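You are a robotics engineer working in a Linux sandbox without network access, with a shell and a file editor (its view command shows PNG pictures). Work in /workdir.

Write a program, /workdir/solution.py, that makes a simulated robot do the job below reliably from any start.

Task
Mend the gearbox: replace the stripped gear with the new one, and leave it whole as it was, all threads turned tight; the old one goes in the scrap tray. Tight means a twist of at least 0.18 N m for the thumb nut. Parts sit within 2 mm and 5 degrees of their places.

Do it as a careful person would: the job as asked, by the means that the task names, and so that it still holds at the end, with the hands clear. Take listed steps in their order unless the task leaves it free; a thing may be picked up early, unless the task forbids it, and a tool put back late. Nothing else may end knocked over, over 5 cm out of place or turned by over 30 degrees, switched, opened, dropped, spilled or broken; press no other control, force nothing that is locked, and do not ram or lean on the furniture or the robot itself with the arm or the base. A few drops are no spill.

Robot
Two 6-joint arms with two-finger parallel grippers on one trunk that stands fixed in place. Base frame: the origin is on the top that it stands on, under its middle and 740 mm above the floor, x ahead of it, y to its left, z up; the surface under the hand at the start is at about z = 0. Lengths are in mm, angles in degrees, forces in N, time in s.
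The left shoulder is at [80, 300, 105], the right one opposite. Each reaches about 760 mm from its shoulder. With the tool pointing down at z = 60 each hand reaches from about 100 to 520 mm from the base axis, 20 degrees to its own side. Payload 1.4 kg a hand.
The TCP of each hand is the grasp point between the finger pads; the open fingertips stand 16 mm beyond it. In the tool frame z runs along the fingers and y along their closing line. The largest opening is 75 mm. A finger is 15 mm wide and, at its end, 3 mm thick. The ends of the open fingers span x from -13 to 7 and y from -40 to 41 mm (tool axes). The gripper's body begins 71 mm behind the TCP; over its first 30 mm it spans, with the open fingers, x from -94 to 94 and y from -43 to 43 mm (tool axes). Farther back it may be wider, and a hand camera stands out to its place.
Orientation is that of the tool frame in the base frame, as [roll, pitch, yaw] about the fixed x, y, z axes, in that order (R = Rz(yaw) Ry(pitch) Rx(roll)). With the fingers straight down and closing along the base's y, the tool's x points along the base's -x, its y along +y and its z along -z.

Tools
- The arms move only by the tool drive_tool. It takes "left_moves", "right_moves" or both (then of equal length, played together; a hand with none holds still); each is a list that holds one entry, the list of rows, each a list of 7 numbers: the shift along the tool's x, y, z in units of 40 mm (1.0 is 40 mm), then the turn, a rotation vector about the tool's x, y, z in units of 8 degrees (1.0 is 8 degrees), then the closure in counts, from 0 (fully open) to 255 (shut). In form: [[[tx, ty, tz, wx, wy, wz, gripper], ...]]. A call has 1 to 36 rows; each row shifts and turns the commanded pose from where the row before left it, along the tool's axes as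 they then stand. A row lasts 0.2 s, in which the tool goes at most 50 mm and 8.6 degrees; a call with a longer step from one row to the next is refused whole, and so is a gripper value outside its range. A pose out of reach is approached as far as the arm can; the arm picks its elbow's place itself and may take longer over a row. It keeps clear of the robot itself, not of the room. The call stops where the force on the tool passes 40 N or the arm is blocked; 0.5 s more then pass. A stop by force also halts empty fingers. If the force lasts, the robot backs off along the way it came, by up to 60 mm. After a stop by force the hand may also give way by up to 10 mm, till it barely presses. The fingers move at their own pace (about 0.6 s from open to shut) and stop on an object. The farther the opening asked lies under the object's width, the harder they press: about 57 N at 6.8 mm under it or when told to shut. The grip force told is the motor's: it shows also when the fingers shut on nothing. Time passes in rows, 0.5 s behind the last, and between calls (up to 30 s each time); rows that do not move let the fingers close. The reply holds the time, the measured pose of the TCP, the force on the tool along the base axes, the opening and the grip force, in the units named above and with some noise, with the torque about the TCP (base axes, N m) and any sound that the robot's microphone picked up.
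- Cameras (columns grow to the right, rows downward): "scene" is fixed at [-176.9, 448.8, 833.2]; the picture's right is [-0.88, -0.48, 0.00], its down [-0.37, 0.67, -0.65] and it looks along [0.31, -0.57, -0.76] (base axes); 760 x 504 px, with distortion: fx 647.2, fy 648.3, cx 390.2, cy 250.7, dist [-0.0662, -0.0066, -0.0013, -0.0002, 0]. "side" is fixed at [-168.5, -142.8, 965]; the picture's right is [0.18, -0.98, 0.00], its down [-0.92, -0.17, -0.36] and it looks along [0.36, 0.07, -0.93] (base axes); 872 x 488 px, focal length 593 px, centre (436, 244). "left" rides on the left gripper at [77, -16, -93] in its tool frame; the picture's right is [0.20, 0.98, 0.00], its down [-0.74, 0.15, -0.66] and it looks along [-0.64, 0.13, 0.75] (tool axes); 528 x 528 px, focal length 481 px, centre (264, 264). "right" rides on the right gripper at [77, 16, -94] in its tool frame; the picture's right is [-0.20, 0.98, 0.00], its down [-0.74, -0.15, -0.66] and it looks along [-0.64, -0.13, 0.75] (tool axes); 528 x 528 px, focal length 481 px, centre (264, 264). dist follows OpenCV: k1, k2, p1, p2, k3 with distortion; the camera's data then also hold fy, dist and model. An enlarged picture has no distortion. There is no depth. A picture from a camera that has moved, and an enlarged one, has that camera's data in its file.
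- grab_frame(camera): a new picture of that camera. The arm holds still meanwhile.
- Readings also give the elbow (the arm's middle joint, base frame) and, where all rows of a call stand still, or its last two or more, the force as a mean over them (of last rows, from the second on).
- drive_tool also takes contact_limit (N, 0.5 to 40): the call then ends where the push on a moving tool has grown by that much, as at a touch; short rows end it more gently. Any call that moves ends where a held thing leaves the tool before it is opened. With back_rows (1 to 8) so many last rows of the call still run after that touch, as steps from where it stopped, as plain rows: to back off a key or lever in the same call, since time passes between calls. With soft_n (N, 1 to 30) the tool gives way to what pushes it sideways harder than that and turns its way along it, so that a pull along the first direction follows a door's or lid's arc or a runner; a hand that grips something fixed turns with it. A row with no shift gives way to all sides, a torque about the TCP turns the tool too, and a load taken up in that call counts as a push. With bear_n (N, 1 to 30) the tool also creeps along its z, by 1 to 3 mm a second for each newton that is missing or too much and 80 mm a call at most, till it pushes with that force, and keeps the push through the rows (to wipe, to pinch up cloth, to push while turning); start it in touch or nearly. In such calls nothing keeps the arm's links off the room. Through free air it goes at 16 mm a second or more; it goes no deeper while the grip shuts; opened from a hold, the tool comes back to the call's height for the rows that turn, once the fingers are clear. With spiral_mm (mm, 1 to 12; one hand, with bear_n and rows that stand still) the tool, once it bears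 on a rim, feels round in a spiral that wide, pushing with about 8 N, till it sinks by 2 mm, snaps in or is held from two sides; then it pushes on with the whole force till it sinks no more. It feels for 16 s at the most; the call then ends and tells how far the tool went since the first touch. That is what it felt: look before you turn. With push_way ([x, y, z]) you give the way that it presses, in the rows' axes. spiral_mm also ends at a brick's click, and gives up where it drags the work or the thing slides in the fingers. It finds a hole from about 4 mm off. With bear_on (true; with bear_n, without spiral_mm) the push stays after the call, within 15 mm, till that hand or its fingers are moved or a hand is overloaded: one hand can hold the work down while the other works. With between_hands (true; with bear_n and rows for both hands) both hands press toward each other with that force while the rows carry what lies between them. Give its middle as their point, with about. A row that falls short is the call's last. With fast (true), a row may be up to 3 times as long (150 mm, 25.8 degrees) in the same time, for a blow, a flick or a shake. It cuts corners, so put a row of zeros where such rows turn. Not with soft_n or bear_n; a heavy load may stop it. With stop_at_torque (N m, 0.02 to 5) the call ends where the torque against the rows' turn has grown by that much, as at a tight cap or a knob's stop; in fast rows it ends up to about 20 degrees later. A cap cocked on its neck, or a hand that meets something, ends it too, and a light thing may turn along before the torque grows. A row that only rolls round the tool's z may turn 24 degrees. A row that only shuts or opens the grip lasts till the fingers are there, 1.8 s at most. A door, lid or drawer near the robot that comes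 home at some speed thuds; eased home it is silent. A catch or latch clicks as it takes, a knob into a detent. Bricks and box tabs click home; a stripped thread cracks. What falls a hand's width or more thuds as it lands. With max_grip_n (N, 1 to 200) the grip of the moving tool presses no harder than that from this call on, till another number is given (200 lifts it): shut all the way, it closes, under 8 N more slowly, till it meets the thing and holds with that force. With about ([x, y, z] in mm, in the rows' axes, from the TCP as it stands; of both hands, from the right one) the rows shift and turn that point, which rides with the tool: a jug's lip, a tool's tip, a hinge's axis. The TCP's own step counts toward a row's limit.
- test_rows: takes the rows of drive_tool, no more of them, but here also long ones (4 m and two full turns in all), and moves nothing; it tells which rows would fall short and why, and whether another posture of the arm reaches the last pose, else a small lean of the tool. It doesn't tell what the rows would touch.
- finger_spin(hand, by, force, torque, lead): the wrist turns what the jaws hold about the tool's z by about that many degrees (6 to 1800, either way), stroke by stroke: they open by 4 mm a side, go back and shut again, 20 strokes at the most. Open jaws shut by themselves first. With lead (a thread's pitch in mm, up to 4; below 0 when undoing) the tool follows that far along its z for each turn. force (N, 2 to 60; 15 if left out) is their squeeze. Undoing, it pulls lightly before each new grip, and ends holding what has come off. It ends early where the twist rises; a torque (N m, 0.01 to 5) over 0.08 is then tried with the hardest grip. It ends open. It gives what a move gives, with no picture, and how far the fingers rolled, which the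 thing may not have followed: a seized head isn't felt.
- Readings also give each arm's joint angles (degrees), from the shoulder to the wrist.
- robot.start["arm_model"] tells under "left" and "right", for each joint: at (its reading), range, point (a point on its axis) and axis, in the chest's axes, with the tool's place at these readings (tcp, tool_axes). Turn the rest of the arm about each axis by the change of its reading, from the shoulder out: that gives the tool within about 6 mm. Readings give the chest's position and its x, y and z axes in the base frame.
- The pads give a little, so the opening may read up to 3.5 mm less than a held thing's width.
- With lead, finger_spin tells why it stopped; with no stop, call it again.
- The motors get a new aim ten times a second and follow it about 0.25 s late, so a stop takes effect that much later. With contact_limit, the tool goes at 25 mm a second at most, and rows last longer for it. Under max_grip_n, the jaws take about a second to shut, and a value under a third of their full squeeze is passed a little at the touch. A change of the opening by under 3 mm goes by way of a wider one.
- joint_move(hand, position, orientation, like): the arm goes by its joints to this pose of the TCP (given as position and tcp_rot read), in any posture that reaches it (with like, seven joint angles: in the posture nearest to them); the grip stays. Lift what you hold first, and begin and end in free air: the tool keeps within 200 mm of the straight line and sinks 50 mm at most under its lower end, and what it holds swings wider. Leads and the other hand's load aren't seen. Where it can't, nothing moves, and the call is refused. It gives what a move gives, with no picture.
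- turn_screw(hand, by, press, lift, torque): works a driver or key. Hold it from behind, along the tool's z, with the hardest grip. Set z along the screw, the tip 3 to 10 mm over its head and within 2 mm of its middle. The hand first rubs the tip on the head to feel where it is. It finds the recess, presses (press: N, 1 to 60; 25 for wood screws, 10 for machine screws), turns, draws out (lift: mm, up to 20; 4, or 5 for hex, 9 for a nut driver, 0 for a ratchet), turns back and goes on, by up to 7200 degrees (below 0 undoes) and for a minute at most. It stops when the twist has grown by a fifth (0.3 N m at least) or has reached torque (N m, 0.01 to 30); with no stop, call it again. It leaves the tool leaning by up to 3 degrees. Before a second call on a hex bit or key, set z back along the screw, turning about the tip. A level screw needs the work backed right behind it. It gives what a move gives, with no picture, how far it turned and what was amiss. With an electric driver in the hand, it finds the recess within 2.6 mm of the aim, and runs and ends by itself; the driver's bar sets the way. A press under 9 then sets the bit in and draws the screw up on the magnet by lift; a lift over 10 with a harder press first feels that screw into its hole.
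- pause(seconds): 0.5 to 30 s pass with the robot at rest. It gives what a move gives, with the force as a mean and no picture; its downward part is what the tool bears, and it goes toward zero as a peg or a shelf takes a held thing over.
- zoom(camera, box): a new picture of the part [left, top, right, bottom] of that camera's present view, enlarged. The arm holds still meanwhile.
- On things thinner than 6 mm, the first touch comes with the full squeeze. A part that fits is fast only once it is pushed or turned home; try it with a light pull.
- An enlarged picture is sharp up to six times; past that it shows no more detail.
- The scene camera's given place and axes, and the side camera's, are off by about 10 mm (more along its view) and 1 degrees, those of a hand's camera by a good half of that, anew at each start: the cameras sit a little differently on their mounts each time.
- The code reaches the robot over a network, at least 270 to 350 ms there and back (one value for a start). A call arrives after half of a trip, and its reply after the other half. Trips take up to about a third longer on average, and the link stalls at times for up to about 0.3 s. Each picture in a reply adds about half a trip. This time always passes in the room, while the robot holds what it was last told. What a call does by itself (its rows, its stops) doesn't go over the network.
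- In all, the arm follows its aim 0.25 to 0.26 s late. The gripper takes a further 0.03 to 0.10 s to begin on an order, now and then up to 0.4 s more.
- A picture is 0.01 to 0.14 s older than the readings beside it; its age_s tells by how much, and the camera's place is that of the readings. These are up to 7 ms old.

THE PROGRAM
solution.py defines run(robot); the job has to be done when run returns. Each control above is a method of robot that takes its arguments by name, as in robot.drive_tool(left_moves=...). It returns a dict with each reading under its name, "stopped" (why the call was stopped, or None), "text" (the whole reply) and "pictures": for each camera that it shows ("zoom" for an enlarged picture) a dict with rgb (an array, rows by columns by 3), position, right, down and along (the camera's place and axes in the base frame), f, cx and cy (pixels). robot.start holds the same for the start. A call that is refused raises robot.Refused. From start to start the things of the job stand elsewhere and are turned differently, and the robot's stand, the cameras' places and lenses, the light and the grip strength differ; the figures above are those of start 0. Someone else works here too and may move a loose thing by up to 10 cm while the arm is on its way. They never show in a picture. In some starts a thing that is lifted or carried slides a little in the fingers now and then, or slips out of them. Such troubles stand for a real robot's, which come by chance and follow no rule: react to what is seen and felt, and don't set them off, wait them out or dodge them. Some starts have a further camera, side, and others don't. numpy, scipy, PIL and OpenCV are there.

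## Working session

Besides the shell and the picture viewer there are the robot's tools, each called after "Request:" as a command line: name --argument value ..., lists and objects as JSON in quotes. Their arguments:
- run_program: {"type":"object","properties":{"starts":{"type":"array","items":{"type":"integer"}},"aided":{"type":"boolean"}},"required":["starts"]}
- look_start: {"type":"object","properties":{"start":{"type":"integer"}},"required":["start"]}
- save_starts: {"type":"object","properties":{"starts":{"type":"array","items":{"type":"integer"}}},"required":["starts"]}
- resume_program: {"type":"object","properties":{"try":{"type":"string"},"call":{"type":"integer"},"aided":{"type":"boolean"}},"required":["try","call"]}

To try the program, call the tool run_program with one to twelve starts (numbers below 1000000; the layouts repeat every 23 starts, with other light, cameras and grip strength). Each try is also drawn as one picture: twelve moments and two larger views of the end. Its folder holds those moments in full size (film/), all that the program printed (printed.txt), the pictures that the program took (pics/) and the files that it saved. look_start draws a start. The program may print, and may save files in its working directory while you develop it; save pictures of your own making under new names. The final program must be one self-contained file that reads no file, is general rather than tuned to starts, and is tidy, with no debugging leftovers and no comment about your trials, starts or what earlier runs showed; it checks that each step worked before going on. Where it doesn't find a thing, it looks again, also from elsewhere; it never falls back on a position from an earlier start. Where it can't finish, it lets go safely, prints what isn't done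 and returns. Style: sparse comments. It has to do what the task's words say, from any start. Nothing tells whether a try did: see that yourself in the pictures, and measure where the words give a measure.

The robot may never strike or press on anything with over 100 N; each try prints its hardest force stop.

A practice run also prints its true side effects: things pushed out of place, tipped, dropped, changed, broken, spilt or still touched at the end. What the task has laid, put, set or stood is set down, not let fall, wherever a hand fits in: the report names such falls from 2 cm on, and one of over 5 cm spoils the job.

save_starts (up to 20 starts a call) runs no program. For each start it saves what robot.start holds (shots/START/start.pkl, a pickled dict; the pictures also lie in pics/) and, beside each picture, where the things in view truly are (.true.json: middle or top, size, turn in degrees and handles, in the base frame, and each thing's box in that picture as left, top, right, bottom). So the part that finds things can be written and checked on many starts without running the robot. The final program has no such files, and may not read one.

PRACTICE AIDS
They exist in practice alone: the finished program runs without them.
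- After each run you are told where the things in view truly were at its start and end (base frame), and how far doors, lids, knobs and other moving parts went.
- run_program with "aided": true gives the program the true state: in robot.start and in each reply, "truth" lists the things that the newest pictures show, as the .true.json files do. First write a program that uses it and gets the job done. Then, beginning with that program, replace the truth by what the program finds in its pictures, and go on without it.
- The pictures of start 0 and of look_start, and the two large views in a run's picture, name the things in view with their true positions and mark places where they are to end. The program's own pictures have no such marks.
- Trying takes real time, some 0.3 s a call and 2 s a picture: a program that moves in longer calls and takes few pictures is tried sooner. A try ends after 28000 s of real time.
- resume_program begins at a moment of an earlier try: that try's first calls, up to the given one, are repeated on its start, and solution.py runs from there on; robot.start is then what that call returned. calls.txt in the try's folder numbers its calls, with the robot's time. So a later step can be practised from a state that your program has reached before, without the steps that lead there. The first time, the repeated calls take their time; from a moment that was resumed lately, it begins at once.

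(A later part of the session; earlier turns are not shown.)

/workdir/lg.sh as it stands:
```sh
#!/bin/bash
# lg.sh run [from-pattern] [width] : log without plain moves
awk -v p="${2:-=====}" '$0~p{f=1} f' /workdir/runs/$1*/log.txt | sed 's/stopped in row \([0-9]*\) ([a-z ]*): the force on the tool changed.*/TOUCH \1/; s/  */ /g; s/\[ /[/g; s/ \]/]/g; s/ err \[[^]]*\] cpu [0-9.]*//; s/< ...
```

```bash
cd /workdir && cat src/a_geom.py src/b_shapes.py src/e_arm.py
```

```text
"""Mend the gearbox: swap the stripped gear for the new one and close the box again.

Lengths are in mm, angles in degrees, poses are 4 x 4 matrices in the base frame.
Every part's frame has its origin in the middle of its underside, with z up.
"""
import re
from contextlib import suppress
from copy import copy
from functools import cache, cached_property
from heapq import heappop, heappush
from itertools import groupby, product

import cv2
import numpy as np
from numpy.linalg import inv, norm
from scipy.ndimage import distance_transform_edt, grey_opening, map_coordinates
from scipy.optimize import least_squares
from scipy.spatial.transform import Rotation

TIGHT = 0.18  # N m


class Trouble(Exception):
    """A step did not work."""


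class OutOfReach(Trouble):
    """The arm finds no way to a place."""


class Bumped(Trouble):
    """The arm met something where the way seemed free."""


class Moved(Trouble):
    """A thing is no longer where it was."""


class Slipped(Trouble):
    """A part is no longer in the fingers, or where it was put."""

    def __init__(self, part, message):
        super().__init__(message)
        self.part = part


# ---------------------------------------------------------------- poses

def frame(axes=np.eye(3), at=(0, 0, 0)):
    pose = np.eye(4)
    pose[:3, :3], pose[:3, 3] = axes, at
    return pose


def shift(x=0.0, y=0.0, z=0.0):
    return frame(at=(x, y, z))


def turn(x=0.0, y=0.0, z=0.0):
    return frame(cv2.Rodrigues(np.radians([float(x), y, z]))[0])


def twist(pose):
    """The shift and the rotation vector of a pose."""
    return np.r_[pose[:3, 3], Rotation.from_matrix(pose[:3, :3]).as_rotvec(degrees=True)]


def untwist(six):
    return shift(*six[:3]) @ turn(*six[3:])


def put(pose, points):
    return np.asarray(points, float) @ pose[:3, :3].T + pose[:3, 3]


def blend(a, b, share):
    return a @ untwist(share * twist(inv(a) @ b))


def wrap(angle, period=360.0):
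    return (angle + period / 2) % period - period / 2


def bearing(vector):
    return np.degrees(np.arctan2(vector[1], vector[0]))


def yaw_of(pose):
    return bearing((pose[0, 0] + pose[1, 1], pose[1, 0] - pose[0, 1]))


def tilt_of(pose):
    return np.degrees(np.arccos(np.clip(pose[2, 2], -1, 1)))


def flat(x, y, yaw=0.0, z=0.0):
    return shift(x, y, z) @ turn(z=yaw)


def upright(pose):
    """The pose without its yaw."""
    return pose @ turn(z=-yaw_of(pose))


def to_segment(points, a, b):
    along = np.subtract(b, a)
    share = np.clip((points - a) @ along / (along @ along), 0, 1)
    return norm(points - a - share[:, None] * along, axis=1)


def to_block(points, pose, a, b, top):
    over = abs(put(inv(pose), points)) - (a, b, top)
    return norm(np.maximum(over, 0), axis=-1) + np.minimum(over.max(-1), 0)


DOWN = turn(y=180)


# ---------------------------------------------------------------- shapes
# A shape gives samples of its edges (point and tangent) and tells which points are inside it.

def polyline(corners, spacing):
    corners = np.array(corners, float)
    samples = []
    for a, b in zip(corners, corners[1:]):
        count = max(1, round(norm(b - a) / spacing))
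        points = a + (np.arange(count)[:, None] + 0.5) / count * (b - a)
        samples.append(np.c_[points, np.tile((b - a) / norm(b - a), (count, 1))])
    return np.vstack(samples)


def circle(radius, z, count, x=0.0, y=0.0):
    angle = (np.arange(count) + 0.5) * 2 * np.pi / count
    c, s = np.cos(angle), np.sin(angle)
    return np.c_[x + radius * c, y + radius * s, 0 * c + z, -s, c, 0 * c]


def flanks(eye, radius, low, high, spacing=1.5):
    """The two outlines of an upright cylinder."""
    half = np.arccos(min(1.0, radius / (norm(eye[:2]) + 1e-9)))
    angles = np.arctan2(eye[1], eye[0]) + np.array([half, -half])
    return np.vstack([polyline([(x, y, low), (x, y, high)], spacing)
                      for x, y in radius * np.c_[np.cos(angles), np.sin(angles)]])


def rounded(a, b, radius, z, spacing=3.0):
    corners = circle(radius, z, 20)
    corners[:, :2] += np.sign(corners[:, :2]) * (a - radius, b - radius)
    long = [polyline([(radius - a, y, z), (a - radius, y, z)], spacing) for y in (b, -b)]
    short = [polyline([(x, radius - b, z), (x, b - radius, z)], spacing) for x in (a, -a)]
    return np.vstack([corners, *long, *short])


def in_cylinder(p, radius, low, high, x=0.0):
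    return ((p[..., 0] - x) ** 2 + p[..., 1] ** 2 < radius ** 2) & (p[..., 2] > low) & (p[..., 2] < high)


def in_block(p, a, b, low, high):
    return (abs(p[..., 0]) < a) & (abs(p[..., 1]) < b) & (p[..., 2] > low) & (p[..., 2] < high)


def carried(pose, edges):
    return np.c_[put(pose, edges[:, :3]), edges[:, 3:] @ pose[:3, :3].T]


class Shape:
    middle = 0.0    # height of the point that a fit turns about
    faint = 5.0     # the slope of brightness that counts as half an edge
    detail = 1.0    # step of the coarse search
    period = 360.0  # turn after which it looks the same; 0 for a round thing
    rough = 1.0     # how inexact a fit is, compared with the box's
    blocks = ()     # half length, half width and height of the room that it takes
    hub = None      # its round part, unless it is round as a whole
    leans = range(-40, 49, 8)  # angles to its axis at which it can be gripped


class Group(Shape):
    """Shapes that are fixed to the first one."""

    def __init__(self, first, *others):
        self.members = [(first, np.eye(4)), *others]
        self.middle, self.faint, self.detail = first.middle, first.faint, first.detail

    def edges(self, eye):
        return np.vstack([carried(pose, shape.edges(put(inv(pose), eye))) for shape, pose in self.members])

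    def inside(self, p):
        return np.any([shape.inside(put(inv(pose), p)) for shape, pose in self.members], axis=0)


class Fingers(Shape):
    def __init__(self, opening):
        self.opening = opening

    def inside(self, p):
        x, out, z = p[..., 0], abs(p[..., 1]) - self.opening / 2, p[..., 2]
        thick = np.maximum(6.0 - 0.18 * z, 3.2 - 0.42 * z)
        return (z < 16.8) & (x < 7) & (x > 0.9 * z - 20.5) & (out > -1.2) & (out < thick)


class FingerOutline(Fingers):
    detail = 0.8

    def edges(self, eye):
        one = np.vstack([polyline([(6.26, 19, -40), (6.21, 7.39, -12)], 1.9),
                         polyline([(5.99, 6.11, -5), (6.08, 2.68, 14)], 1.0),
                         polyline([(6.15, 2.2, 15.62), (6.15, 1.2, 15.62)], 0.33),
                         polyline([(2.5, -0.27, 15.95), (-4.5, -0.27, 15.95)], 0.7),
                         polyline([(-6.71, -0.69, 14), (-46.5, 1.57, -30)], 1.65)])
        one[:, 1] += self.opening / 2
        return np.vstack([one, one * (1, -1, 1, 1, -1, 1)])

    def inside(self, p):
        return np.zeros(p.shape[:-1], bool)


class Hub(Shape):
    middle, faint, period = 12.0, 2.0, 0.0

    def __init__(self, radius, bore, low, high):
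        self.radius, self.low, self.high = radius, low, high
        self.rims = np.vstack([circle(radius, high, 48), circle(radius, low, 48), circle(bore, high, 16)])

    def edges(self, eye):
        return np.vstack([self.rims, flanks(eye, self.radius, self.low + 1, self.high - 1)])

    def inside(self, p):
        return in_cylinder(p, self.radius - 0.2, self.low + 0.1, self.high - 0.3)


class Gear(Shape):
    middle, faint, detail, rough = 10.0, 4.0, 0.7, 4.0
    blocks, grip_height, grip_width = [(21, 21, 20)], 26.0, 18.0
    hub = Hub(8.95, 4.35, 8, 20)

    def __init__(self, teeth):
        self.period, self.radius = 360 / teeth, 1.25 * teeth + 2.5
        tip = self.radius
        side = polyline([(tip - 5.55, 1.75, 8), (tip - 2.95, 2, 8), (tip, 0.78, 8)], 1.45)
        tooth = np.vstack([side, side * (1, -1, 1, 1, -1, 1), (tip, 0, 8, 0, 1, 0)])
        self.outline = np.vstack([*(carried(turn(z=k * self.period), tooth) for k in range(teeth)),
                                  circle(tip - 5.55, 8, teeth), circle(8.95, 20, 32), circle(4.35, 20, 16)])

    def edges(self, eye):
        return np.vstack([self.outline, flanks(eye, 8.95, 9, 19)])

    def inside(self, p):
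        return in_cylinder(p, self.radius - 1.5, 0, 7.8) | in_cylinder(p, 8.7, 0, 19.6)


class Nut(Shape):
    middle, period, rough = 14.0, 0.0, 10.0
    blocks, grip_height, grip_width = [(15, 15, 18)], 20.0, 32.0
    leans = (-149, *range(-104, 105, 8), 142)

    def edges(self, eye):
        band, facing = [circle(15.7, 5.8, 48), flanks(eye, 15.83, 7, 16)], eye[2] / norm(eye)
        crown = [circle(15.58, 16.8, 48), circle(15.15, 17.8, 48), circle(14.22, 18.9, 48)]
        if facing > 0.3:
            return np.vstack(band + crown)
        collar = [circle(7.85, 0.5, 32), circle(3.4, 0.5, 16), flanks(eye, 7.85, 0.5, 5.5, 1)]
        return np.vstack([*band, *collar, crown[np.searchsorted((-0.6, -0.35), facing)]])

    def inside(self, p):
        return in_cylinder(p, 15.3, 5.9, 17.3) | in_cylinder(p, 7.6, 0.6, 6)


class Cover(Shape):
    middle, faint, period, rough = 10.0, 2.0, 180.0, 2.0
    blocks, grip_height, grip_width = [(82, 40, 4), (12, 12, 16)], 21.5, 26.0
    hub = Hub(13, 3.6, 4, 16)

    def edges(self, eye):
        return np.vstack([rounded(82, 40, 8, 4), rounded(82, 40, 8, 0), self.hub.edges(eye)])

    def inside(self, p):
        return self.hub.inside(p)


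class Box(Shape):
    middle, detail = 68.0, 1.5
    blocks, stud = [(82, 40, 74), (3, 3, 91)], 91.0
    neighbours = ((12, -35.5), (20, 45.5))  # teeth and x of the gears that stay

    def edges(self, eye):
        return np.vstack([rounded(82, 40, 8.1, 68), rounded(77.26, 33.19, 12.5, 68),
                          rounded(77.26, 33.19, 12.5, 46.2, 8), flanks(eye, 2.9, 70, 89),
                          *(circle(8.95, 65.9, 24, x) for _, x in self.neighbours)])

    def inside(self, p):
        walls = in_block(p, 79, 39, 0, 67.7) & ~in_block(p, 78, 33.8, 45, 70)
        hubs = [in_cylinder(p, 8.6, 0, 65.5, x) | in_cylinder(p, 1.25 * n, 0, 53.5, x) for n, x in self.neighbours]
        return walls | hubs[0] | hubs[1]


class Tray(Shape):
    period, blocks, floor = 180.0, [(65, 50, 30)], 4.0


# ---------------------------------------------------------------- one arm

WIDEST = 75.0


class Arm:
    """An arm's readings, what it has learnt about their errors, and its plain moves."""

    def __init__(self, robot, hand):
        self.robot, self.hand = robot, hand
        self.chain = Chain(robot.start["arm_model"][hand], 1 if hand == "right" else -1)
        self.read(robot.start)
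        self.opening = WIDEST
        self.given_mount = inv(self.chain.pose(self.q)) @ camera_pose(robot.start["pictures"][hand])
        self.mount, self.mount_score = self.given_mount, 0.0
        # Offsets of the joints and of the tool, then x, y and yaw of the thing being watched.
        self.errors = np.zeros(12)
        self.doubt = np.diag(np.square([1.2, 1, 1, 3, 3, 3, 1, 1, 3, 0, 0, 0]))
        self.watched = self.held = self.grip = None
        usual = self.chain.joints(shift(*self.chain.foot + (300, 0), 80) @ DOWN)
        self.correct(lambda errors: (self.pose_at(usual, errors) - self.chain.pose(usual))[:3, 3], [2.5] * 3)

    def read(self, reply):
        def value(name):
            return np.array(reply[f"{self.hand}_{name}"], float)
        axes = Rotation.from_euler("xyz", value("tcp_rot"), degrees=True).as_matrix()
        self.q = self.chain.joints(frame(axes, value("position")))
        self.force, self.torque = value("force"), value("torque")
        self.width, self.squeeze = float(value("gripper_width")), float(value("finger_force"))

    def pose_at(self, q, errors=None):
        errors = self.errors if errors is None else errors
        return self.chain.pose(q + errors[:6]) @ shift(*errors[6:9])

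    @property
    def pose(self):
        return self.pose_at(self.q)

    def joints(self, pose):
        return self.chain.joints(pose @ shift(*-self.errors[6:9])) - self.errors[:6]

    def eased(self, pose):
        """The pose, leant outward as far as the wrist needs."""
        out = turn(z=bearing(pose[:2, 3] - self.chain.foot))
        for lean in range(0, 45, 3):
            leant = frame((out @ turn(y=-lean) @ out.T @ pose)[:3, :3], pose[:3, 3])
            if self.joints(leant)[3] < self.chain.limits[3, 1] - 6:
                break
        return leant

    # ---- seeing

    def view(self):
        picture = self.robot.grab_frame(camera=self.hand)["pictures"][self.hand]
        self.q = self.chain.joints(camera_pose(picture) @ inv(self.given_mount))
        if self.mount_score < 0.8 and self.width > WIDEST - 0.5:
            self.find_mount(picture)
        return View(picture, self.pose @ self.mount, [(Fingers(self.width), self.pose)])

    def find_mount(self, picture):
        """The open fingers in the picture tell how the camera truly sits."""
        view = View(picture, DOWN @ self.given_mount)
        guesses = [DOWN @ shift(x, 0, z) for x in (0, -7, 7, -14, 14) for z in range(-18, 19, 3)]
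        pose, score = locate(view, FingerOutline(WIDEST), guesses, 22, (5, 5, 5, 0.6, 0.6, 0.6), 6)
        if score > max(self.mount_score, 0.6):
            self.mount, self.mount_score = inv(pose) @ view.pose, score

    def correct(self, misfit, spread):
        """Kalman step toward errors that make the misfit vanish."""
        miss = misfit(self.errors)
        slope = np.array([misfit(self.errors + e) - miss for e in 0.01 * np.eye(12)]).T / 0.01
        gain = self.doubt @ slope.T @ inv(slope @ self.doubt @ slope.T + np.diag(np.square(spread)))
        self.errors -= gain @ miss
        self.doubt -= gain @ slope @ self.doubt

    def learn(self, thing, pose):
        """A thing that stands level on the mat shows how far the readings are off."""
        in_tool, middle = inv(self.pose) @ pose, shift(z=thing.shape.middle)

        def misfit(errors):
            seen = self.pose_at(self.q, errors) @ in_tool @ middle
            return np.r_[seen[:2, 3] - errors[9:11], wrap(yaw_of(seen) - errors[11]),
                         seen[2, 3] - middle[2, 3], np.degrees(seen[:2, 2])]

        if self.watched is not thing or abs(misfit(self.errors)[:3] / (12, 12, 4)).max() > 1:
            self.errors[9:] += misfit(self.errors)[:3]
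            self.doubt[9:], self.doubt[:, 9:], self.doubt[9:, 9:] = 0, 0, 1e4 * np.eye(3)
        self.doubt[:6, :6] += 0.06 ** 2 * np.eye(6)
        self.correct(misfit, thing.shape.rough * np.array([0.5, 0.5, 0.2, 0.7, 0.2, 0.2]))
        self.watched = thing
        return self.pose @ in_tool

    # ---- moving

    def spaced(self, path, pace=40.0, spin=8.0, most=None):
        """Joint angles for rows of even length along a path in joint space."""
        fine = [path[0]]
        for a, b in zip(path, path[1:]):
            fine += list(np.linspace(a, b, int(abs(b - a).max() / 6) + 2)[1:])
        poses = [self.chain.pose(q) for q in fine]
        steps = np.array([twist(inv(a) @ b) for a, b in zip(poses, poses[1:])])
        clock = np.r_[0, np.cumsum(np.maximum(norm(steps[:, :3], axis=1) / pace, norm(steps[:, 3:], axis=1) / spin))]
        ticks = np.linspace(0, clock[-1], min(int(clock[-1]) + 1, most or 1000) + 1)[1:]
        return list(np.array([np.interp(ticks, clock, joint) for joint in np.transpose(fine)]).T)

    def moves(self, aims):
        """Rows count from the measured pose, which makes up for what the joints trail."""
        poses, closure = [self.chain.pose(q) for q in (self.q, *aims)], round(255 * max(1 - self.opening / WIDEST, 0))
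        rows = [[*(twist(inv(a) @ b) / (40, 40, 40, 8, 8, 8)).round(5).tolist(), closure] for a, b in zip(poses, poses[1:])]
        return {f"{self.hand}_moves": [rows]}

    def drive(self, aims, **options):
        """One call. Tells whether it ran to its end."""
        reply = self.robot.drive_tool(**self.moves(aims), **options)
        self.read(reply)
        if self.held and not self.holds(self.held):
            part, self.held = self.held, None
            part.pose = self.pose @ self.grip
            raise Slipped(part, f"the {part.name} slipped out of the fingers")
        if reply["stopped"] and not self.held:
            self.opening = self.width
        short = abs(twist(inv(self.pose) @ self.pose_at(aims[-1]))).max() if "out of reach" in reply["text"] else 0
        whole = not reply["stopped"] and short < 10
        if not whole and not options.keys() & {"contact_limit", "stop_at_torque"}:
            raise Bumped(f"the {self.hand} arm was stopped: {reply['stopped'] or 'out of reach'}")
        return whole

    def follow(self, path, pace=40.0, spin=8.0, **options):
        while path:
            path = self.spaced([self.q, *path], pace, spin)
            if not self.drive(path[:36], **options):
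                return False
            del path[:36]
        return True

    def objection(self, way, onward=()):
        """What the robot has against a path, apart from its very beginning."""
        aims = [*self.spaced([self.q, *way], 20.0, most=36 - len(onward)), *onward]
        text = self.robot.test_rows(**self.moves(aims))["text"]
        rows = re.search(r"fall short: row ([\d, ]+)", text)
        return text if rows and int(rows[1].split(",")[-1]) > min(2, len(aims) - 1) else ""

    def line(self, goal, start=None):
        start = self.pose if start is None else start
        count = int(abs(twist(inv(start) @ goal)).max() / 15) + 1
        return [self.joints(blend(start, goal, k / count)) for k in range(1, count + 1)]

    def settle(self, goal, within=0.6, tries=4):
        """Go straight to a pose in free air, and again till the hand is there."""
        for attempt in range(tries):
            off = twist(inv(goal) @ self.pose)
            if max(norm(off[:2]), abs(off[2]) / 1.5, norm(off[3:])) < within:
                return
            self.follow(self.line(goal), pace=15.0, spin=6.0)
            if norm((goal - self.pose)[:3, 3]) > (9 if attempt else 16):
                raise Trouble(f"the {self.hand} hand does not get to its place")

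    def feel(self, goal, limit=4.0, pace=3.0):
        """Go straight toward a pose till something is touched. Tells whether the way was free."""
        return self.follow(self.line(goal), pace=pace, spin=2.0, contact_limit=limit)

    def rise(self, height):
        self.follow(self.line(self.eased(shift(z=height) @ self.pose)), pace=12.0)

    def open(self, opening):
        self.held = None
        if abs(opening - self.opening) > 1:
            self.opening = opening
            self.drive([self.q])

    def holds(self, part):
        if self.squeeze <= 6:
            self.read(self.robot.pause(seconds=0.7))
        return self.squeeze > 6 and -5 < self.width - part.shape.grip_width < 4

    def shut(self, part):
        """Close only a little under the part's width, so that nothing thinner can be caught."""
        self.watched, self.opening = None, part.shape.grip_width - 8.5
        self.drive([self.q] * 2)
        if not self.holds(part):
            raise Trouble(f"the fingers did not get hold of the {part.name}")
        self.held, self.grip = part, inv(self.pose) @ part.pose
```

```bash
cd /workdir && ./lg.sh 037_start492 "^.(62[0-9]) " 200 | grep -v "^.[0-9]* [0-9]*. \(drive\|row\)" | head -150; cat dev/debug.py | head -120
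```

```text
[620 689] no: hort: row 32, 33, 34, 35, 36 (row 32: the arm would meet the robot's body; short by 4.0 mm and 1.0 degrees; no clear posture rea
[621 689] no: hort: row 33, 34, 35, 36 (row 33: the arm would meet the robot's body; short by 15.0 mm and 3.0 degrees; no clear posture reache
[622 689] no: hort: row 33, 34, 35, 36 (row 33: the arm would meet the robot's body; short by 13.0 mm and 3.0 degrees; no clear posture reache
[623 689] no: hort: row 32, 33, 34, 35, 36 (row 32: the arm would meet the robot's body; short by 7.0 mm and 1.0 degrees; no clear posture rea
[623 689] TROUBLE OutOfReach the left hand finds no way there approach<go<pick_up<fetch<fit_nut<attempt
[623 689] TROUBLE OutOfReach no hand gets to the thumb nut fetch<fit_nut<attempt
[624 703] r open<gaze<find<trace 1 p [213.9 -428.4 177.7] F [1. -0.2 0.6] Tz 0.01 w 75.1 0.0
[624 703] ranked r 450 [1.1 1.2 1.2 1.2] [69. -19. 128. 77. 85. 29.] cpu 0.3
[625 703] route z 174 168 162 156 150 144 137 131 125 119 113 106 100 worst 0.1 cpu 0.1
[627 707] r travel<approach<go 11 p [70.2 -175.6 99.1] F [-0.2 -0.3 0.] Tz 0.01 w 75.1 0.1
[628 707] look r thumb nut [106. -148. 19.6 0.8 0.9 171. 178.8] 0.87
[628 707] FORCED landed thumb nut [38. -63. 19.] tilt 179 False
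[629 709] r open<pick_up<fetch<fit_nut 1 p [69.4 -176. 98.2] F [-0.5 0.9 -0.5] Tz 0.03 w 52.3 0.1
[629 709] ranked r 96 [8. 9.9 11.6 11.9] [119. 2. 135. 66. 111. -44.] cpu 0.2
[630 709] no: short: row 6, 7, 8, 9, 10, 11, 12, 13, 14, 15, 17, 18, 19 (row 6: the arm would meet the robot's body; short by 4.0 mm and 8.0 d
[631 709] no: short: row 6, 7, 8, 9, 10, 11, 12, 13, 14, 15, 17, 18, 19 (row 6: the arm would meet the robot's body; short by 4.0 mm and 8.0 d
[632 709] no: short: row 5, 6, 7, 8, 9, 10, 11, 12 (row 5: the arm would meet the robot's body; short by 7.0 mm and 7.0 degrees; no clear post
[633 709] no: short: row 6, 7, 8, 9, 10, 11, 12, 13, 14, 15, 16, 17, 18, 19, 20, 21 (row 6: the arm would meet the robot's body; short by 4.0 
[634 709] no: short: row 5, 6, 7, 8, 9, 10, 11, 12 (row 5: the arm would meet the robot's body; short by 7.0 mm and 7.0 degrees; no clear post
[635 709] no: short: row 6, 7, 8, 9, 10, 11, 12, 13, 14, 15, 16, 17, 18, 19, 20, 21 (row 6: the arm would meet the robot's body; short by 4.0 
[636 709] no: short: row 4, 5, 6, 7, 8, 9, 10, 11 (row 4: the arm would meet the robot's body; short by 7.0 mm and 7.0 degrees; no clear postu
[637 709] no: short: row 4, 5, 6, 7, 8, 9, 10, 11 (row 4: the arm would meet the robot's body; short by 6.0 mm and 6.0 degrees; no clear postu
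[638 709] no: short: row 5, 6, 7, 8, 9, 10, 11, 12, 13, 14, 15, 16, 17, 18, 19, 20, 21, 22 (row 5: the arm would meet the robot's body; short 
[639 709] no: short: row 3, 4, 5, 6, 7, 8, 9, 10 (row 3: the arm would meet the robot's body; short by 4.0 mm and 3.0 degrees; no clear postur
[640 709] no: short: row 3, 4, 5, 6, 7, 8, 9, 10 (row 3: the arm would meet the robot's body; short by 4.0 mm and 3.0 degrees; no clear postur
[641 709] no: short: row 5, 6, 7, 8, 9, 10, 11, 12, 13, 14, 15, 16, 17, 18, 19, 20, 21, 22 (row 5: the arm would meet the robot's body; short 
[642 709] no: short: row 3, 4, 5, 6, 7, 8, 9, 10 (row 3: the arm would meet the robot's body; short by 4.0 mm and 3.0 degrees; no clear postur
[643 709] no: short: row 3, 4, 5, 6, 7, 8, 9, 10 (row 3: the arm would meet the robot's body; short by 5.0 mm and 4.0 degrees; no clear postur
[644 709] no: short: row 6, 7, 8, 9, 10, 11, 12, 13, 14, 16, 17, 18 (row 6: the arm would meet the robot's body; short by 2.0 mm and 4.0 degre
[645 709] no: short: row 9, 10, 11, 12 (row 9: the arm would meet the robot's body; short by 7.0 mm and 4.0 degrees; no clear posture reaches 
[646 709] no: short: row 8, 9, 10, 11 (row 8: the arm would meet the robot's body; short by 7.0 mm and 4.0 degrees; no clear posture reaches t
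[647 709] no: short: row 5, 6, 7, 8, 9, 10, 11, 12, 13, 14, 15, 16, 17, 18, 19, 20, 21, 22, 23 (row 5: the arm would meet the robot's body; sh
[648 709] no: short: row 3, 4, 5, 6, 7, 8, 9 (row 3: the arm would meet the robot's body; short by 8.0 mm and 6.0 degrees; no clear posture re
[649 709] no: short: row 3, 4, 5, 6, 7, 8, 9 (row 3: the arm would meet the robot's body; short by 10.0 mm and 7.0 degrees; no clear posture r
[650 709] no: short: row 7, 8, 9, 10, 11, 17, 18 (row 7: the arm would meet the robot's body; short by 5.0 mm and 8.0 degrees; no clear postur
[650 709] TROUBLE OutOfReach the right hand finds no way there approach<go<pick_up<fetch<fit_nut<attempt
[650 709] ranked r 1 [0.2] [-40. -15. 105. 78. 90. 0.] cpu 0.0
[651 709] route z 129 136 142 148 155 161 167 173 179 185 191 172 178 worst 0.0 cpu 0.1
[653 720] r travel<approach<park 11 p [215.4 -429.4 176.8] F [-0.8 0.4 -1.] Tz -0.04 w 52.3 0.1
[653 720] ranked l 48 [8.8 8.9 9. 10.8] [95. 31. 85. 52. 127. 68.] cpu 0.1
[654 720] route z 199 195 191 187 182 178 173 168 163 158 153 148 143 138 133 128 123 117 112 132 127 121 116 111 106 76 51 worst 1.1 cpu 2.5
[656 729] l travel<approach<go 21 p [84. -139.5 52.1] F [0.1 0.2 0.2] Tz 0.0 w 51.9 0.0
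[657 729] not real thumb nut [83.5 -167.3 10.4 4. 4.4 -72.9] 0.5 0.5
[657 729] not there thumb nut [118. -189.4 -5. -1.7 6.9 0.] 0.46
[657 729] look l thumb nut [86.7 -166.3 32.4 -2.3 -5.5 -152.4 174.1] 0.71
[657 729] TROUBLE Moved the thumb nut was not where it had been pick_up<fetch<fit_nut<attempt
[657 729] ranked l 1 [8.5] [-40. -15. 105. 78. 90. 0.] cpu 0.1
[658 729] route z 82 112 117 122 128 133 138 143 148 153 158 163 168 173 178 183 188 193 197 202 181 161 165 169 173 176 worst 8.3 cpu 3.4
[660 746] l travel<approach<park 19 p [267.6 401. 169.6] F [0.5 0.2 1.9] Tz 0.01 w 51.9 0.0
[661 750] l travel<approach<park 8 contact_limit=12 p [216.3 430.8 175.8] F [0.2 0.2 1.] Tz 0.03 w 51.9 0.1
[661 750] ranked r 71 [19.1 20.9 21.5 21.9] [122. 2. 131. 74. 104. -44.] cpu 0.1
[662 750] no: short: row 24, 25, 26, 27 (row 24: the arm would meet the robot's body; short by 13.0 mm and 8.0 degrees; no clear posture reach
[663 750] no: short: row 24, 25, 26, 27 (row 24: the arm would meet the robot's body; short by 13.0 mm and 8.0 degrees; no clear posture reach
[664 750] no: short: row 19, 20, 21, 22 (row 19: the arm would meet the robot's body; short by 6.0 mm and 2.0 degrees; no clear posture reache
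[665 750] no: short: row 19, 20, 21, 22 (row 19: the arm would meet the robot's body; short by 11.0 mm and 4.0 degrees; no clear posture reach
[666 750] no: short: row 19, 20, 21, 22 (row 19: the arm would meet the robot's body; short by 11.0 mm and 4.0 degrees; no clear posture reach
[667 750] no: short: row 19, 20, 21, 22, 23 (row 19: the arm would meet the robot's body; short by 6.0 mm and 2.0 degrees; no clear posture re
[668 750] no: short: row 20, 21, 22, 23 (row 20: the arm would meet the robot's body; short by 19.0 mm and 7.0 degrees; no clear posture reach
[669 750] no: short: row 19, 20, 21, 22 (row 19: the arm would meet the robot's body; short by 18.0 mm and 6.0 degrees; no clear posture reach
[670 750] no: short: row 19, 20, 21, 22 (row 19: the arm would meet the robot's body; short by 18.0 mm and 6.0 degrees; no clear posture reach
[671 750] no: short: row 24, 25, 26, 27, 28, 31 (row 24: the arm would meet the robot's body; short by 8.0 mm and 5.0 degrees; no clear postur
[672 750] no: short: row 19, 20, 21, 22, 23 (row 19: the arm would meet the robot's body; short by 6.0 mm and 2.0 degrees; no clear posture re
[673 750] no: short: row 20, 21, 22, 23 (row 20: the arm would meet the robot's body; short by 19.0 mm and 7.0 degrees; no clear posture reach
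[674 750] no: short: row 19, 20, 21, 22 (row 19: the arm would meet the robot's body; short by 21.0 mm and 7.0 degrees; no clear posture reach
[675 750] no: short: row 18, 19, 20, 21, 22 (row 18: the arm would meet the robot's body; short by 5.0 mm and 2.0 degrees; no clear posture re
[676 750] no: short: row 19, 20, 21, 22 (row 19: the arm would meet the robot's body; short by 20.0 mm and 7.0 degrees; no clear posture reach
[677 750] no: short: row 23, 24, 25, 26 (row 23: the arm would meet the robot's body; short by 5.0 mm and 3.0 degrees; no clear posture reache
[678 750] no: short: row 24, 25, 26, 27, 28, 31 (row 24: the arm would meet the robot's body; short by 11.0 mm and 7.0 degrees; no clear postu
[679 750] no: short: row 23, 24, 25, 26 (row 23: the arm would meet the robot's body; short by 6.0 mm and 4.0 degrees; no clear posture reache
[680 750] no: short: row 17, 18, 19, 20, 21 (row 17: the arm would meet the robot's body; short by 11.0 mm and 4.0 degrees; no clear posture r
[681 750] no: short: row 24, 25, 26, 27, 28, 29, 30, 31, 32 (row 24: the arm would meet the robot's body; short by 4.0 mm and 2.0 degrees; no 
[682 750] no: short: row 17, 18, 19, 20, 21 (row 17: the arm would meet the robot's body; short by 12.0 mm and 4.0 degrees; no clear posture r
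[682 750] TROUBLE OutOfReach the right hand finds no way there approach<go<pick_up<fetch<fit_nut<attempt
[682 750] ranked l 24 [7.8 9.9 11.3 13.3] [93. 17. 106. 21. 112. 35.] cpu 0.0
[683 750] no: hort: row 31, 32, 33 (row 31: the arm would meet the robot's body; short by 11.0 mm and 1.0 degrees; no clear posture reaches th
[684 750] no: hort: row 35, 36 (row 35: the arm would meet the robot's body; short by 12.0 mm and 0.0 degrees; no clear posture reaches the la
[685 750] no: hort: row 32, 33 (row 32: the arm would meet the robot's body; short by 24.0 mm and 2.0 degrees; no clear posture reaches the la
[686 750] no: hort: row 34, 35, 36 (row 34: the arm would meet the robot's body; short by 6.0 mm and 0.0 degrees; no clear posture reaches the
[687 750] no: hort: row 34, 35, 36 (row 34: the arm would meet the robot's body; short by 10.0 mm and 0.0 degrees; no clear posture reaches th
[688 750] no: hort: row 34, 35, 36 (row 34: the arm would meet the robot's body; short by 10.0 mm and 0.0 degrees; no clear posture reaches th
[689 750] no: hort: row 33, 34, 35, 36 (row 33: the arm would meet the robot's body; short by 5.0 mm and 0.0 degrees; no clear posture reaches
[690 750] no: hort: row 33, 34, 35, 36 (row 33: the arm would meet the robot's body; short by 11.0 mm and 1.0 degrees; no clear posture reache
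[691 750] no: hort: row 33, 34, 35, 36 (row 33: the arm would meet the robot's body; short by 5.0 mm and 0.0 degrees; no clear posture reaches
[692 750] no: hort: row 33, 34, 35, 36 (row 33: the arm would meet the robot's body; short by 11.0 mm and 1.0 degrees; no clear posture reache
[693 750] no: hort: row 33, 34, 35, 36 (row 33: the arm would meet the robot's body; short by 14.0 mm and 1.0 degrees; no clear posture reache
[694 750] no: hort: row 33, 34, 35, 36 (row 33: the arm would meet the robot's body; short by 15.0 mm and 3.0 degrees; no clear posture reache
[695 750] no: hort: row 33, 34, 35, 36 (row 33: the arm would meet the robot's body; short by 12.0 mm and 1.0 degrees; no clear posture reache
[696 750] no: hort: row 32, 33 (row 32: the arm would meet the other arm; short by 8.0 mm and 1.0 degrees; no clear posture reaches the last p
[697 750] no: hort: row 32, 33, 34, 35, 36 (row 32: the arm would meet the robot's body; short by 3.0 mm and 1.0 degrees; no clear posture rea
[698 750] no: hort: row 33, 34, 35, 36 (row 33: the arm would meet the robot's body; short by 15.0 mm and 3.0 degrees; no clear posture reache
[699 750] no: hort: row 33, 34, 35, 36 (row 33: the arm would meet the robot's body; short by 14.0 mm and 3.0 degrees; no clear posture reache
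[700 750] no: hort: row 32, 33, 34, 35, 36 (row 32: the arm would meet the robot's body; short by 8.0 mm and 2.0 degrees; no clear posture rea
[700 750] TROUBLE OutOfReach the left hand finds no way there approach<go<pick_up<fetch<fit_nut<attempt
[700 750] TROUBLE OutOfReach no hand gets to the thumb nut fetch<fit_nut<attempt
[701 764] r open<gaze<find<trace 1 p [215.6 -430.2 176.8] F [-0.5 -0.1 0.3] Tz 0.04 w 75.2 0.1
[701 764] ranked r 451 [1.1 1.2 1.2 1.2] [70. -19. 128. 77. 85. 29.] cpu 0.3
[702 764] route z 173 167 161 155 149 143 137 131 125 119 112 106 100 worst 0.1 cpu 0.1
[704 768] r travel<approach<go 11 p [70.2 -172.3 97.7] F [0.6 -0.2 0.2] Tz 0.02 w 75.2 0.0
[705 768] look r thumb nut [105.9 -147.9 19.5 0.9 1.1 -152.4 178.6] 0.88
[705 768] FORCED landed thumb nut [38. -63. 19.] tilt 179 False
[706 770] r open<pick_up<fetch<fit_nut 1 p [69.5 -172.3 97.8] F [-0.3 -0.6 0.] Tz 0.01 w 52.0 0.0
[706 770] ranked r 96 [9. 10.9 11.5 12.9] [118. 2. 134. 66. 111. -43.] cpu 0.2
[707 770] no: short: row 6, 7, 8, 9, 10, 11, 12, 13, 14, 15, 17, 18, 19 (row 6: the arm would meet the robot's body; short by 3.0 mm and 6.0 d
[708 770] no: short: row 6, 7, 8, 9, 10, 11, 12, 13, 14, 15, 16, 17, 18, 19, 20 (row 6: the arm would meet the robot's body; short by 4.0 mm a
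[709 770] no: short: row 6, 7, 8, 9, 10, 11, 12, 13, 14, 17, 18, 19 (row 6: the arm would meet the robot's body; short by 2.0 mm and 4.0 degre
[710 770] no: short: row 6, 7, 8, 9, 10, 11, 12, 13, 14, 15, 16, 17, 18, 19, 20 (row 6: the arm would meet the robot's body; short by 4.0 mm a
[711 770] no: short: row 5, 6, 7, 8, 9, 10, 11, 12 (row 5: the arm would meet the robot's body; short by 7.0 mm and 7.0 degrees; no clear post
[712 770] no: short: row 4, 5, 6, 7, 8, 9, 10, 11 (row 4: the arm would meet the robot's body; short by 6.0 mm and 6.0 degrees; no clear postu
[713 770] no: short: row 4, 5, 6, 7, 8, 9, 10, 11 (row 4: the arm would meet the robot's body; short by 5.0 mm and 5.0 degrees; no clear postu
[714 770] no: short: row 5, 6, 7, 8, 9, 10, 11, 12, 13, 14, 15, 16, 17, 18, 19, 20, 21, 22 (row 5: the arm would meet the robot's body; short 
[715 770] no: short: row 3, 4, 5, 6, 7, 8, 9, 10 (row 3: the arm would meet the robot's body; short by 4.0 mm and 3.0 degrees; no clear postur
[716 770] no: short: row 3, 4, 5, 6, 7, 8, 9, 10 (row 3: the arm would meet the robot's body; short by 3.0 mm and 2.0 degrees; no clear postur
[717 770] no: short: row 5, 6, 7, 8, 9, 10, 11, 12, 13, 14, 15, 16, 17, 18, 19, 20, 21, 22 (row 5: the arm would meet the robot's body; short 
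[718 770] no: short: row 3, 4, 5, 6, 7, 8, 9, 10 (row 3: the arm would meet the robot's body; short by 5.0 mm and 4.0 degrees; no clear postur
[719 770] no: short: row 3, 4, 5, 6, 7, 8, 9, 10 (row 3: the arm would meet the robot's body; short by 4.0 mm and 3.0 degrees; no clear postur
[720 770] no: short: row 9, 10, 11, 12 (row 9: the arm would meet the robot's body; short by 5.0 mm and 3.0 degrees; no clear posture reaches 
[721 770] no: short: row 5, 6, 7, 8, 9, 10, 11, 12, 13, 14, 15, 16, 17, 18, 19, 20, 21, 22, 23 (row 5: the arm would meet the robot's body; sh
[722 770] no: short: row 3, 4, 5, 6, 7, 8, 9 (row 3: the arm would meet the robot's body; short by 8.0 mm and 6.0 degrees; no clear posture re
[723 770] no: short: row 3, 4, 5, 6, 7, 8, 9 (row 3: the arm would meet the robot's body; short by 9.0 mm and 6.0 degrees; no clear posture re
[724 770] no: short: row 9, 10, 11, 12 (row 9: the arm would meet the robot's body; short by 9.0 mm and 6.0 degrees; no clear posture reaches 
[725 770] no: short: row 5, 6, 7, 8, 9, 10, 11, 12, 13, 14, 15, 16, 17, 18, 19, 20, 21, 22, 23 (row 5: the arm would meet the robot's body; sh
[725 770] TROUBLE OutOfReach the right hand finds no way there approach<go<pick_up<fetch<fit_nut<attempt
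[725 770] ranked r 1 [0.2] [-40. -15. 105. 78. 90. 0.] cpu 0.0
[726 770] route z 104 110 117 123 129 135 142 148 154 160 166 172 178 worst 0.0 cpu 0.1
[728 780] r travel<approach<park 12 p [213.3 -430. 175.4] F [-0.5 1. -0.8] Tz -0.04 w 52.0 0.1
[728 780] ranked l 47 [8.5 8.7 9.1 10.9] [96. 36. 77. 62. 128. 79.] cpu 0.1
[729 780] no: hort: row 36 (row 36: the arm would meet the robot's body; short by 4.0 mm and 0.0 degrees; no clear posture reaches the last po
[730 780] route z 197 193 189 185 180 176 171 167 162 157 152 147 142 137 132 127 122 116 111 131 126 121 116 111 106 76 51 worst 2.4 cpu 2.8
[732 789] l travel<approach<go 21 p [83. -140.4 53.8] F [0.3 0.6 0.5] Tz -0.03 w 51.9 0.0
[733 789] not there thumb nut [129.8 -182.1 -1.9 2. -4.7 -105.] 0.44
[733 789] look l thumb nut [87. -166.9 32.2 -2.3 -5.4 -121.5 174.1] 0.73
[733 789] TROUBLE Moved the thumb nut was not where it had been pick_up<fetch<fit_nut<attempt
[733 789] ranked l 1 [8.5] [-40. -15. 105. 78. 90. 0.] cpu 0.1
[734 789] route z 84 114 119 124 129 134 139 144 149 154 159 164 169 174 179 184 189 193 198 202 182 161 165 169 173 176 worst 8.3 cpu 3.7
[736 800] l travel<approach<park 19 p [267.7 400.9 168.1] F [0.5 0.5 0.3] Tz 0.01 w 51.9 0.1
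[737 803] l travel<approach<park 8 contact_limit=12 p [215.8 432. 175.2] F [0.5 0.2 0.5] Tz 0.02 w 51.9 0.2
[737 803] ranked r 69 [18.9 20.6 21.3 22.7] [121. 2. 131. 74. 104. -43.] cpu 0.1
[738 803] no: short: row 24, 25, 26, 27 (row 24: the arm would meet the robot's body; short by 13.0 mm and 8.0 degrees; no clear posture reach
[739 803] no: short: row 24, 25, 26, 27, 30 (row 24: the arm would meet the robot's body; short by 13.0 mm and 8.0 degrees; no clear posture r
[740 803] no: short: row 19, 20, 21, 22 (row 19: the arm would meet the robot's body; short by 6.0 mm and 2.0 degrees; no clear posture reache
[741 803] no: short: row 19, 20, 21, 22 (row 19: the arm would meet the robot's body; short by 13.0 mm and 4.0 degrees; no clear posture reach
[742 803] no: short: row 19, 20, 21, 22 (row 19: the arm would meet the robot's body; short by 12.0 mm and 4.0 degrees; no clear posture reach
[743 803] no: short: row 24, 25, 26, 27, 28, 31 (row 24: the arm would meet the robot's body; short by 7.0 mm and 4.0 degrees; no clear postur
[744 803] no: short: row 20, 21, 22, 23 (row 20: the arm would meet the robot's body; short by 17.0 mm and 6.0 degrees; no clear posture reach
[745 803] no: short: row 19, 20, 21, 22 (row 19: the arm would meet the robot's body; short by 16.0 mm and 6.0 degrees; no clear posture reach
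[746 803] no: short: row 20, 21, 22, 23 (row 20: the arm would meet the robot's body; short by 19.0 mm and 7.0 degrees; no clear posture reach
[747 803] no: short: row 19, 20, 21, 22 (row 19: the arm would meet the robot's body; short by 18.0 mm and 6.0 degrees; no clear posture reach
[748 803] no: short: row 20, 21, 22, 23 (row 20: the arm would meet the robot's body; short by 17.0 mm and 6.0 degrees; no clear posture reach
[749 803] no: short: row 19, 20, 21, 22 (row 19: the arm would meet the robot's body; short by 18.0 mm and 6.0 degrees; no clear posture reach
[750 803] no: short: row 19, 20, 21, 22 (row 19: the arm would meet the robot's body; short by 21.0 mm and 8.0 degrees; no clear posture reach


# ======================= development only
import pickle, time, traceback, sys, os
np.set_printoptions(precision=1, suppress=True, linewidth=220)
LOG = None
T0 = time.time()
def say(*a):
    print(f'[{Spy.n} {Spy.t:.0f}]', *a, file=LOG, flush=True)
class Spy:
    n = 0; t = 0; truth = None; pic = 0
    def __init__(s, robot): s.r = robot; s.start = robot.start; s.Refused = robot.Refused
    def __getattr__(s, name):
        if name.startswith('__'): raise AttributeError(name)
        def call(**kw):
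            Spy.n += 1
            r = getattr(s.r, name)(**kw)
            Spy.t = r.get('time', Spy.t); Spy.last = r
            if name not in ('test_rows', 'grab_frame', 'zoom'):
                h = 'left' if 'left_moves' in kw or kw.get('hand') == 'left' else 'right'
                ex = [l[:130] for l in r['text'].split('\n') if not l.startswith(('left_', 'right_', 'chest', 'time', 'right joints allow', 'left joints allow', 'stops so far', 'truth'))]
                who = '<'.join(f.name for f in traceback.extract_stack()[-3:-7:-1] if f.name not in ('follow', '<genexpr>', 'w'))
                say('  ', h[0], who, len(kw.get(h + '_moves', [[]])[0]), *[f'{k}={v}' for k, v in kw.items() if 'moves' not in k], 'p', np.array(r[h + '_position']), 'F', np.array(r[h + '_force']), 'Tz', r[h + '_torque'][2], 'w', r[h + '_gripper_width'], r[h + '_finger_force'], *ex)
            return r
        return call
def overlay(view, items, name):
    k = 2; im = cv2.resize(view.rgb[..., ::-1], None, fx=k, fy=k, interpolation=cv2.INTER_CUBIC)
    for shape, pose in items:
        e = visible_edges(view, shape, pose)
        for u in (view.project(put(pose, e[:, :3])) + .5) * k - .5: cv2.circle(im, (int(u[0] * 8), int(u[1] * 8)), 9, (255, 0, 255), -1, cv2.LINE_AA, 3)
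    cv2.imwrite(f'o{Spy.n:03d}_{name}.jpg', im, [1, 70])
Tray.edges = lambda s, eye: rounded(65, 50, 10, 30)
Tray.inside = lambda s, p: p[..., 0] > 1e9
def spy(cls, name, after):
    f = getattr(cls, name, None)
    if f is None: return
    def w(*a, **k):
        t = time.process_time(); r = f(*a, **k); Spy.cpu = round(time.process_time() - t, 1); after(r, *a, **k); return r
    setattr(cls, name, w)
def six(p): return None if p is None else np.r_[p[:3, 3], np.degrees(p[:2, 2]), yaw_of(p), [tilt_of(p)] if tilt_of(p) > 25 else []]
def _there(r, s, view, thing, pose, score): Spy.score = round(float(score), 2); r or say('   not there', thing.name, six(pose), Spy.score)
def _look(r, s, arm, thing, *a, **k):
    say('look', arm.hand[0], thing.name, six(thing.pose) if r else 'NOT SEEN', getattr(Spy, 'score', 0), 'err', arm.errors[:9], 'cpu', Spy.cpu, *(('sits', six(inv(s.box.pose) @ arm.pose @ arm.grip)) if arm.held and thing is s.box else ()))
    if r and OVER: overlay(r, [(s.outline(thing), thing.pose)] + r.blockers[1:], thing.name.split()[-1])
spy(Bench, 'is_real', lambda r, s, v, t, p, sc: r or say('   not real', t.name, six(p), round(sc, 2), round(snap(v, t.shape.hub or t.shape, p, p, (0.3,) * 6, (3,))[1], 2)))
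spy(Bench, 'is_there', _there); spy(Bench, 'look', _look)
spy(Bench, 'view', lambda r, s, arm, *a: arm.held and say('grip', arm.held.name, six(DOWN @ arm.grip)))
spy(Bench, 'seat_of', lambda r, s, v, part, *a: say('seat', part.name, six(r), Spy.score))
spy(Bench, 'meshing_yaw', lambda r, *a: say('mesh', np.array(r)))
spy(Bench, 'hints', lambda r, s, t: say('hints', t.name, *[p[:2].round() for p in r[:6]]))
spy(Bench, 'lies_still', lambda r, s, t: say('STILL', r, [(n, (p[:2] - s.room.misplaced.get(n, 0) - t.pose[:2, 3]).round(), round(sh, 2)) for n, v in s.overviews[-len(s.cameras):] for p, sh in v.patches(*t.patch[:3]) if norm(p[:2] - t.pose[:2, 3]) < 120]))
spy(Arm, 'find_mount', lambda r, s, p: say('mount', s.hand, twist(s.mount @ inv(s.given_mount)), round(s.mount_score, 2)))
spy(Arm, 'settle', lambda r, s, goal, *a, **k: say('settled', twist(inv(goal) @ s.pose)))
spy(Arm, 'objection', lambda r, *a: r and say('   no:', r[22:150]))
spy(Room, 'ranked', lambda r, s, arm, *a: say('ranked', arm.hand[0], len(r), np.array([p[0] for p in r[:4]]), arm.joints(r[0][1][0]).round() if r else '', 'cpu', Spy.cpu))
spy(Room, 'route', lambda r, s, arm, *a: say('route z', *[round(arm.pose_at(q)[2, 3]) for q in r], 'worst', round(max([s.crowding(arm, q) for q in r], default=-1), 1), 'cpu', Spy.cpu))
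spy(Room, 'free_spots', lambda r, s, *a: (say('spots', *[(round(float(c), 1), *p[:2, 3].tolist()) for c, p in r[:3]]), cv2.imwrite('heights.png', np.clip(s.heights[::-1, ::-1], 0, 255).astype(np.uint8))))
spy(Job, 'twist_felt', lambda r, *a: say('TWIST', round(r, 3)))
spy(Job, 'wriggle', lambda r, s, arm, z, yaw, size: say('WRIGGLE', round(z, 1), size, six(s.held_in_box(arm))))
_ti = Trouble.__init__
def _tinit(s, *a): _ti(s, *a); say('TROUBLE', type(s).__name__, *a, '<'.join(f.name for f in traceback.extract_stack()[-2:-8:-1] if f.name not in ('w', '__init__')))
Trouble.__init__ = _tinit
Spy.__reduce__ = lambda s: (int, ())
class _P(pickle.Pickler):
    def persistent_id(s, o): return o.__name__ if isinstance(o, type) and globals().get(o.__name__) is o and o.__module__ == Job.__module__ else None
class _U(pickle.Unpickler):
    def persistent_load(s, n): return globals()[n]
def keep(job, name):
    job.room.field = None
    for _, v in job.overviews:
        for k in ('tones', 'colours', 'slopes'): v.__dict__.pop(k, None)
    with open(f'state_{name}.pkl', 'wb') as f: _P(f).dump((job, Spy.n))
    say('=====', name, 'call', Spy.n, 'real', round(time.time() - T0))
def run(robot):
    global LOG
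    LOG = open('log.txt', 'w'); robot = Spy(robot)
    try:
        if RESUME:
            job, Spy.n = _U(open(f'/workdir/runs/{RESUME[0]}/state_{RESUME[1]}.pkl', 'rb')).load()
            for o in (job, *job.arms): o.robot = robot
            for k, v in Room(job.arms, job.room.things).__dict__.items(): job.room.__dict__.setdefault(k, v)
            for t in job.room.things: t.__dict__.setdefault('fallen', False)
            if 'LOST' in globals():
                r = robot.pause(seconds=0.5)
                for a in job.arms: a.read(r); a.held = None; a.opening = a.width
                t = job.lost = getattr(job, LOST[0]); t.pose = flat(*LOST[1:]); job.mounted.pop(t, None)
            if 'exp' in globals(): return exp(job, robot)
        else: job = Job(robot)
        steps = [s for s, _ in job.steps()]; names = [s.__name__ for s in steps]
        for step in steps[names.index(RESUME[1]) if RESUME else 0:]:
            keep(job, step.__name__)
            if step.__name__ == UNTIL: return
            try: job.attempt(step)
            except Trouble as e:
                say('GAVE UP', e); print('GAVE UP', e); job.let_go(); return
        keep(job, 'end')
    except Exception:
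        say('CRASH', traceback.format_exc()); print(traceback.format_exc()[-300:])
```

```bash
cd /workdir && ./lg.sh 037_start492 "^.(73[0-9]) " 170 | grep -v " no: \|route z\|ranked" | awk 'NR>10' | grep -v "travel<approach<park\|OutOfReach" | head -70
```

```text
[778 820] r travel<approach<go 11 p [73.9 -170.8 101.1] F [1.6 -0.6 0.9] Tz 0.0 w 74.9 0.1
[779 820] look r thumb nut [105.6 -148.1 19.4 1. 1.1 -121.5 178.5] 0.88
[779 820] FORCED landed thumb nut [38. -64. 19.] tilt 179 False
[780 822] r open<pick_up<fetch<fit_nut 1 p [73.6 -171.3 100.7] F [1. -0.6 0.4] Tz 0.01 w 51.9 0.0
[807 842] l travel<approach<go 20 p [83. -137.9 51.2] F [0. 0.3 0.] Tz 0.0 w 51.9 0.1
[808 842] not there thumb nut [84.2 -167.6 10. 3.4 4.7 -144.5] 0.49
[808 842] look l thumb nut [86.9 -166.3 32.3 -2.4 -5.4 -83.3 174.1] 0.73
[808 842] TROUBLE Moved the thumb nut was not where it had been pick_up<fetch<fit_nut<attempt
[851 855] TROUBLE Trouble no hand gets to the thumb nut attempt
[851 855] GAVE UP no hand gets to the thumb nut
```

```bash
cd /workdir && ls runs/037_start492 | grep -v "^o\|state" | head; ls runs/037_start492/film; tail -12 runs/037_start492/log.txt | cut -c1-200
```

```text
calls.txt
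film
film.png
heights.png
log.txt
pics
printed.txt
solution.py
00_0s.png
01_31s.png
02_68s.png
03_102s.png
04_147s.png
05_206s.png
06_304s.png
07_421s.png
08_553s.png
09_650s.png
10_762s.png
11_868s.png
[844 855]    no: hort: row 33, 34, 35, 36 (row 33: the arm would meet the robot's body; short by 9.0 mm and 1.0 degrees; no clear posture reaches
[845 855]    no: hort: row 33, 34, 35, 36 (row 33: the arm would meet the robot's body; short by 12.0 mm and 1.0 degrees; no clear posture reache
[846 855]    no: hort: row 33, 34, 35, 36 (row 33: the arm would meet the robot's body; short by 9.0 mm and 1.0 degrees; no clear posture reaches
[847 855]    no: hort: row 32, 33, 34, 35, 36 (row 32: the arm would meet the robot's body; short by 3.0 mm and 1.0 degrees; no clear posture rea
[848 855]    no: hort: row 33, 34, 35, 36 (row 33: the arm would meet the robot's body; short by 10.0 mm and 2.0 degrees; no clear posture reache
[849 855]    no: hort: row 32, 33, 34, 35, 36 (row 32: the arm would meet the robot's body; short by 7.0 mm and 1.0 degrees; no clear posture rea
[850 855]    no: hort: row 33, 34, 35, 36 (row 33: the arm would meet the robot's body; short by 13.0 mm and 3.0 degrees; no clear posture reache
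[851 855]    no: hort: row 29, 30, 31, 32, 33, 34, 35, 36 (row 29: the arm would meet the other arm; short by 28.0 mm and 5.0 degrees; no clear p
[851 855] TROUBLE OutOfReach the left hand finds no way there approach<go<pick_up<fetch<fit_nut<attempt
[851 855] TROUBLE OutOfReach no hand gets to the thumb nut fetch<fit_nut<attempt<run<<module><_run_code
[851 855] TROUBLE Trouble no hand gets to the thumb nut attempt<run<<module><_run_code<_run_module_as_main
[851 855] GAVE UP no hand gets to the thumb nut
```

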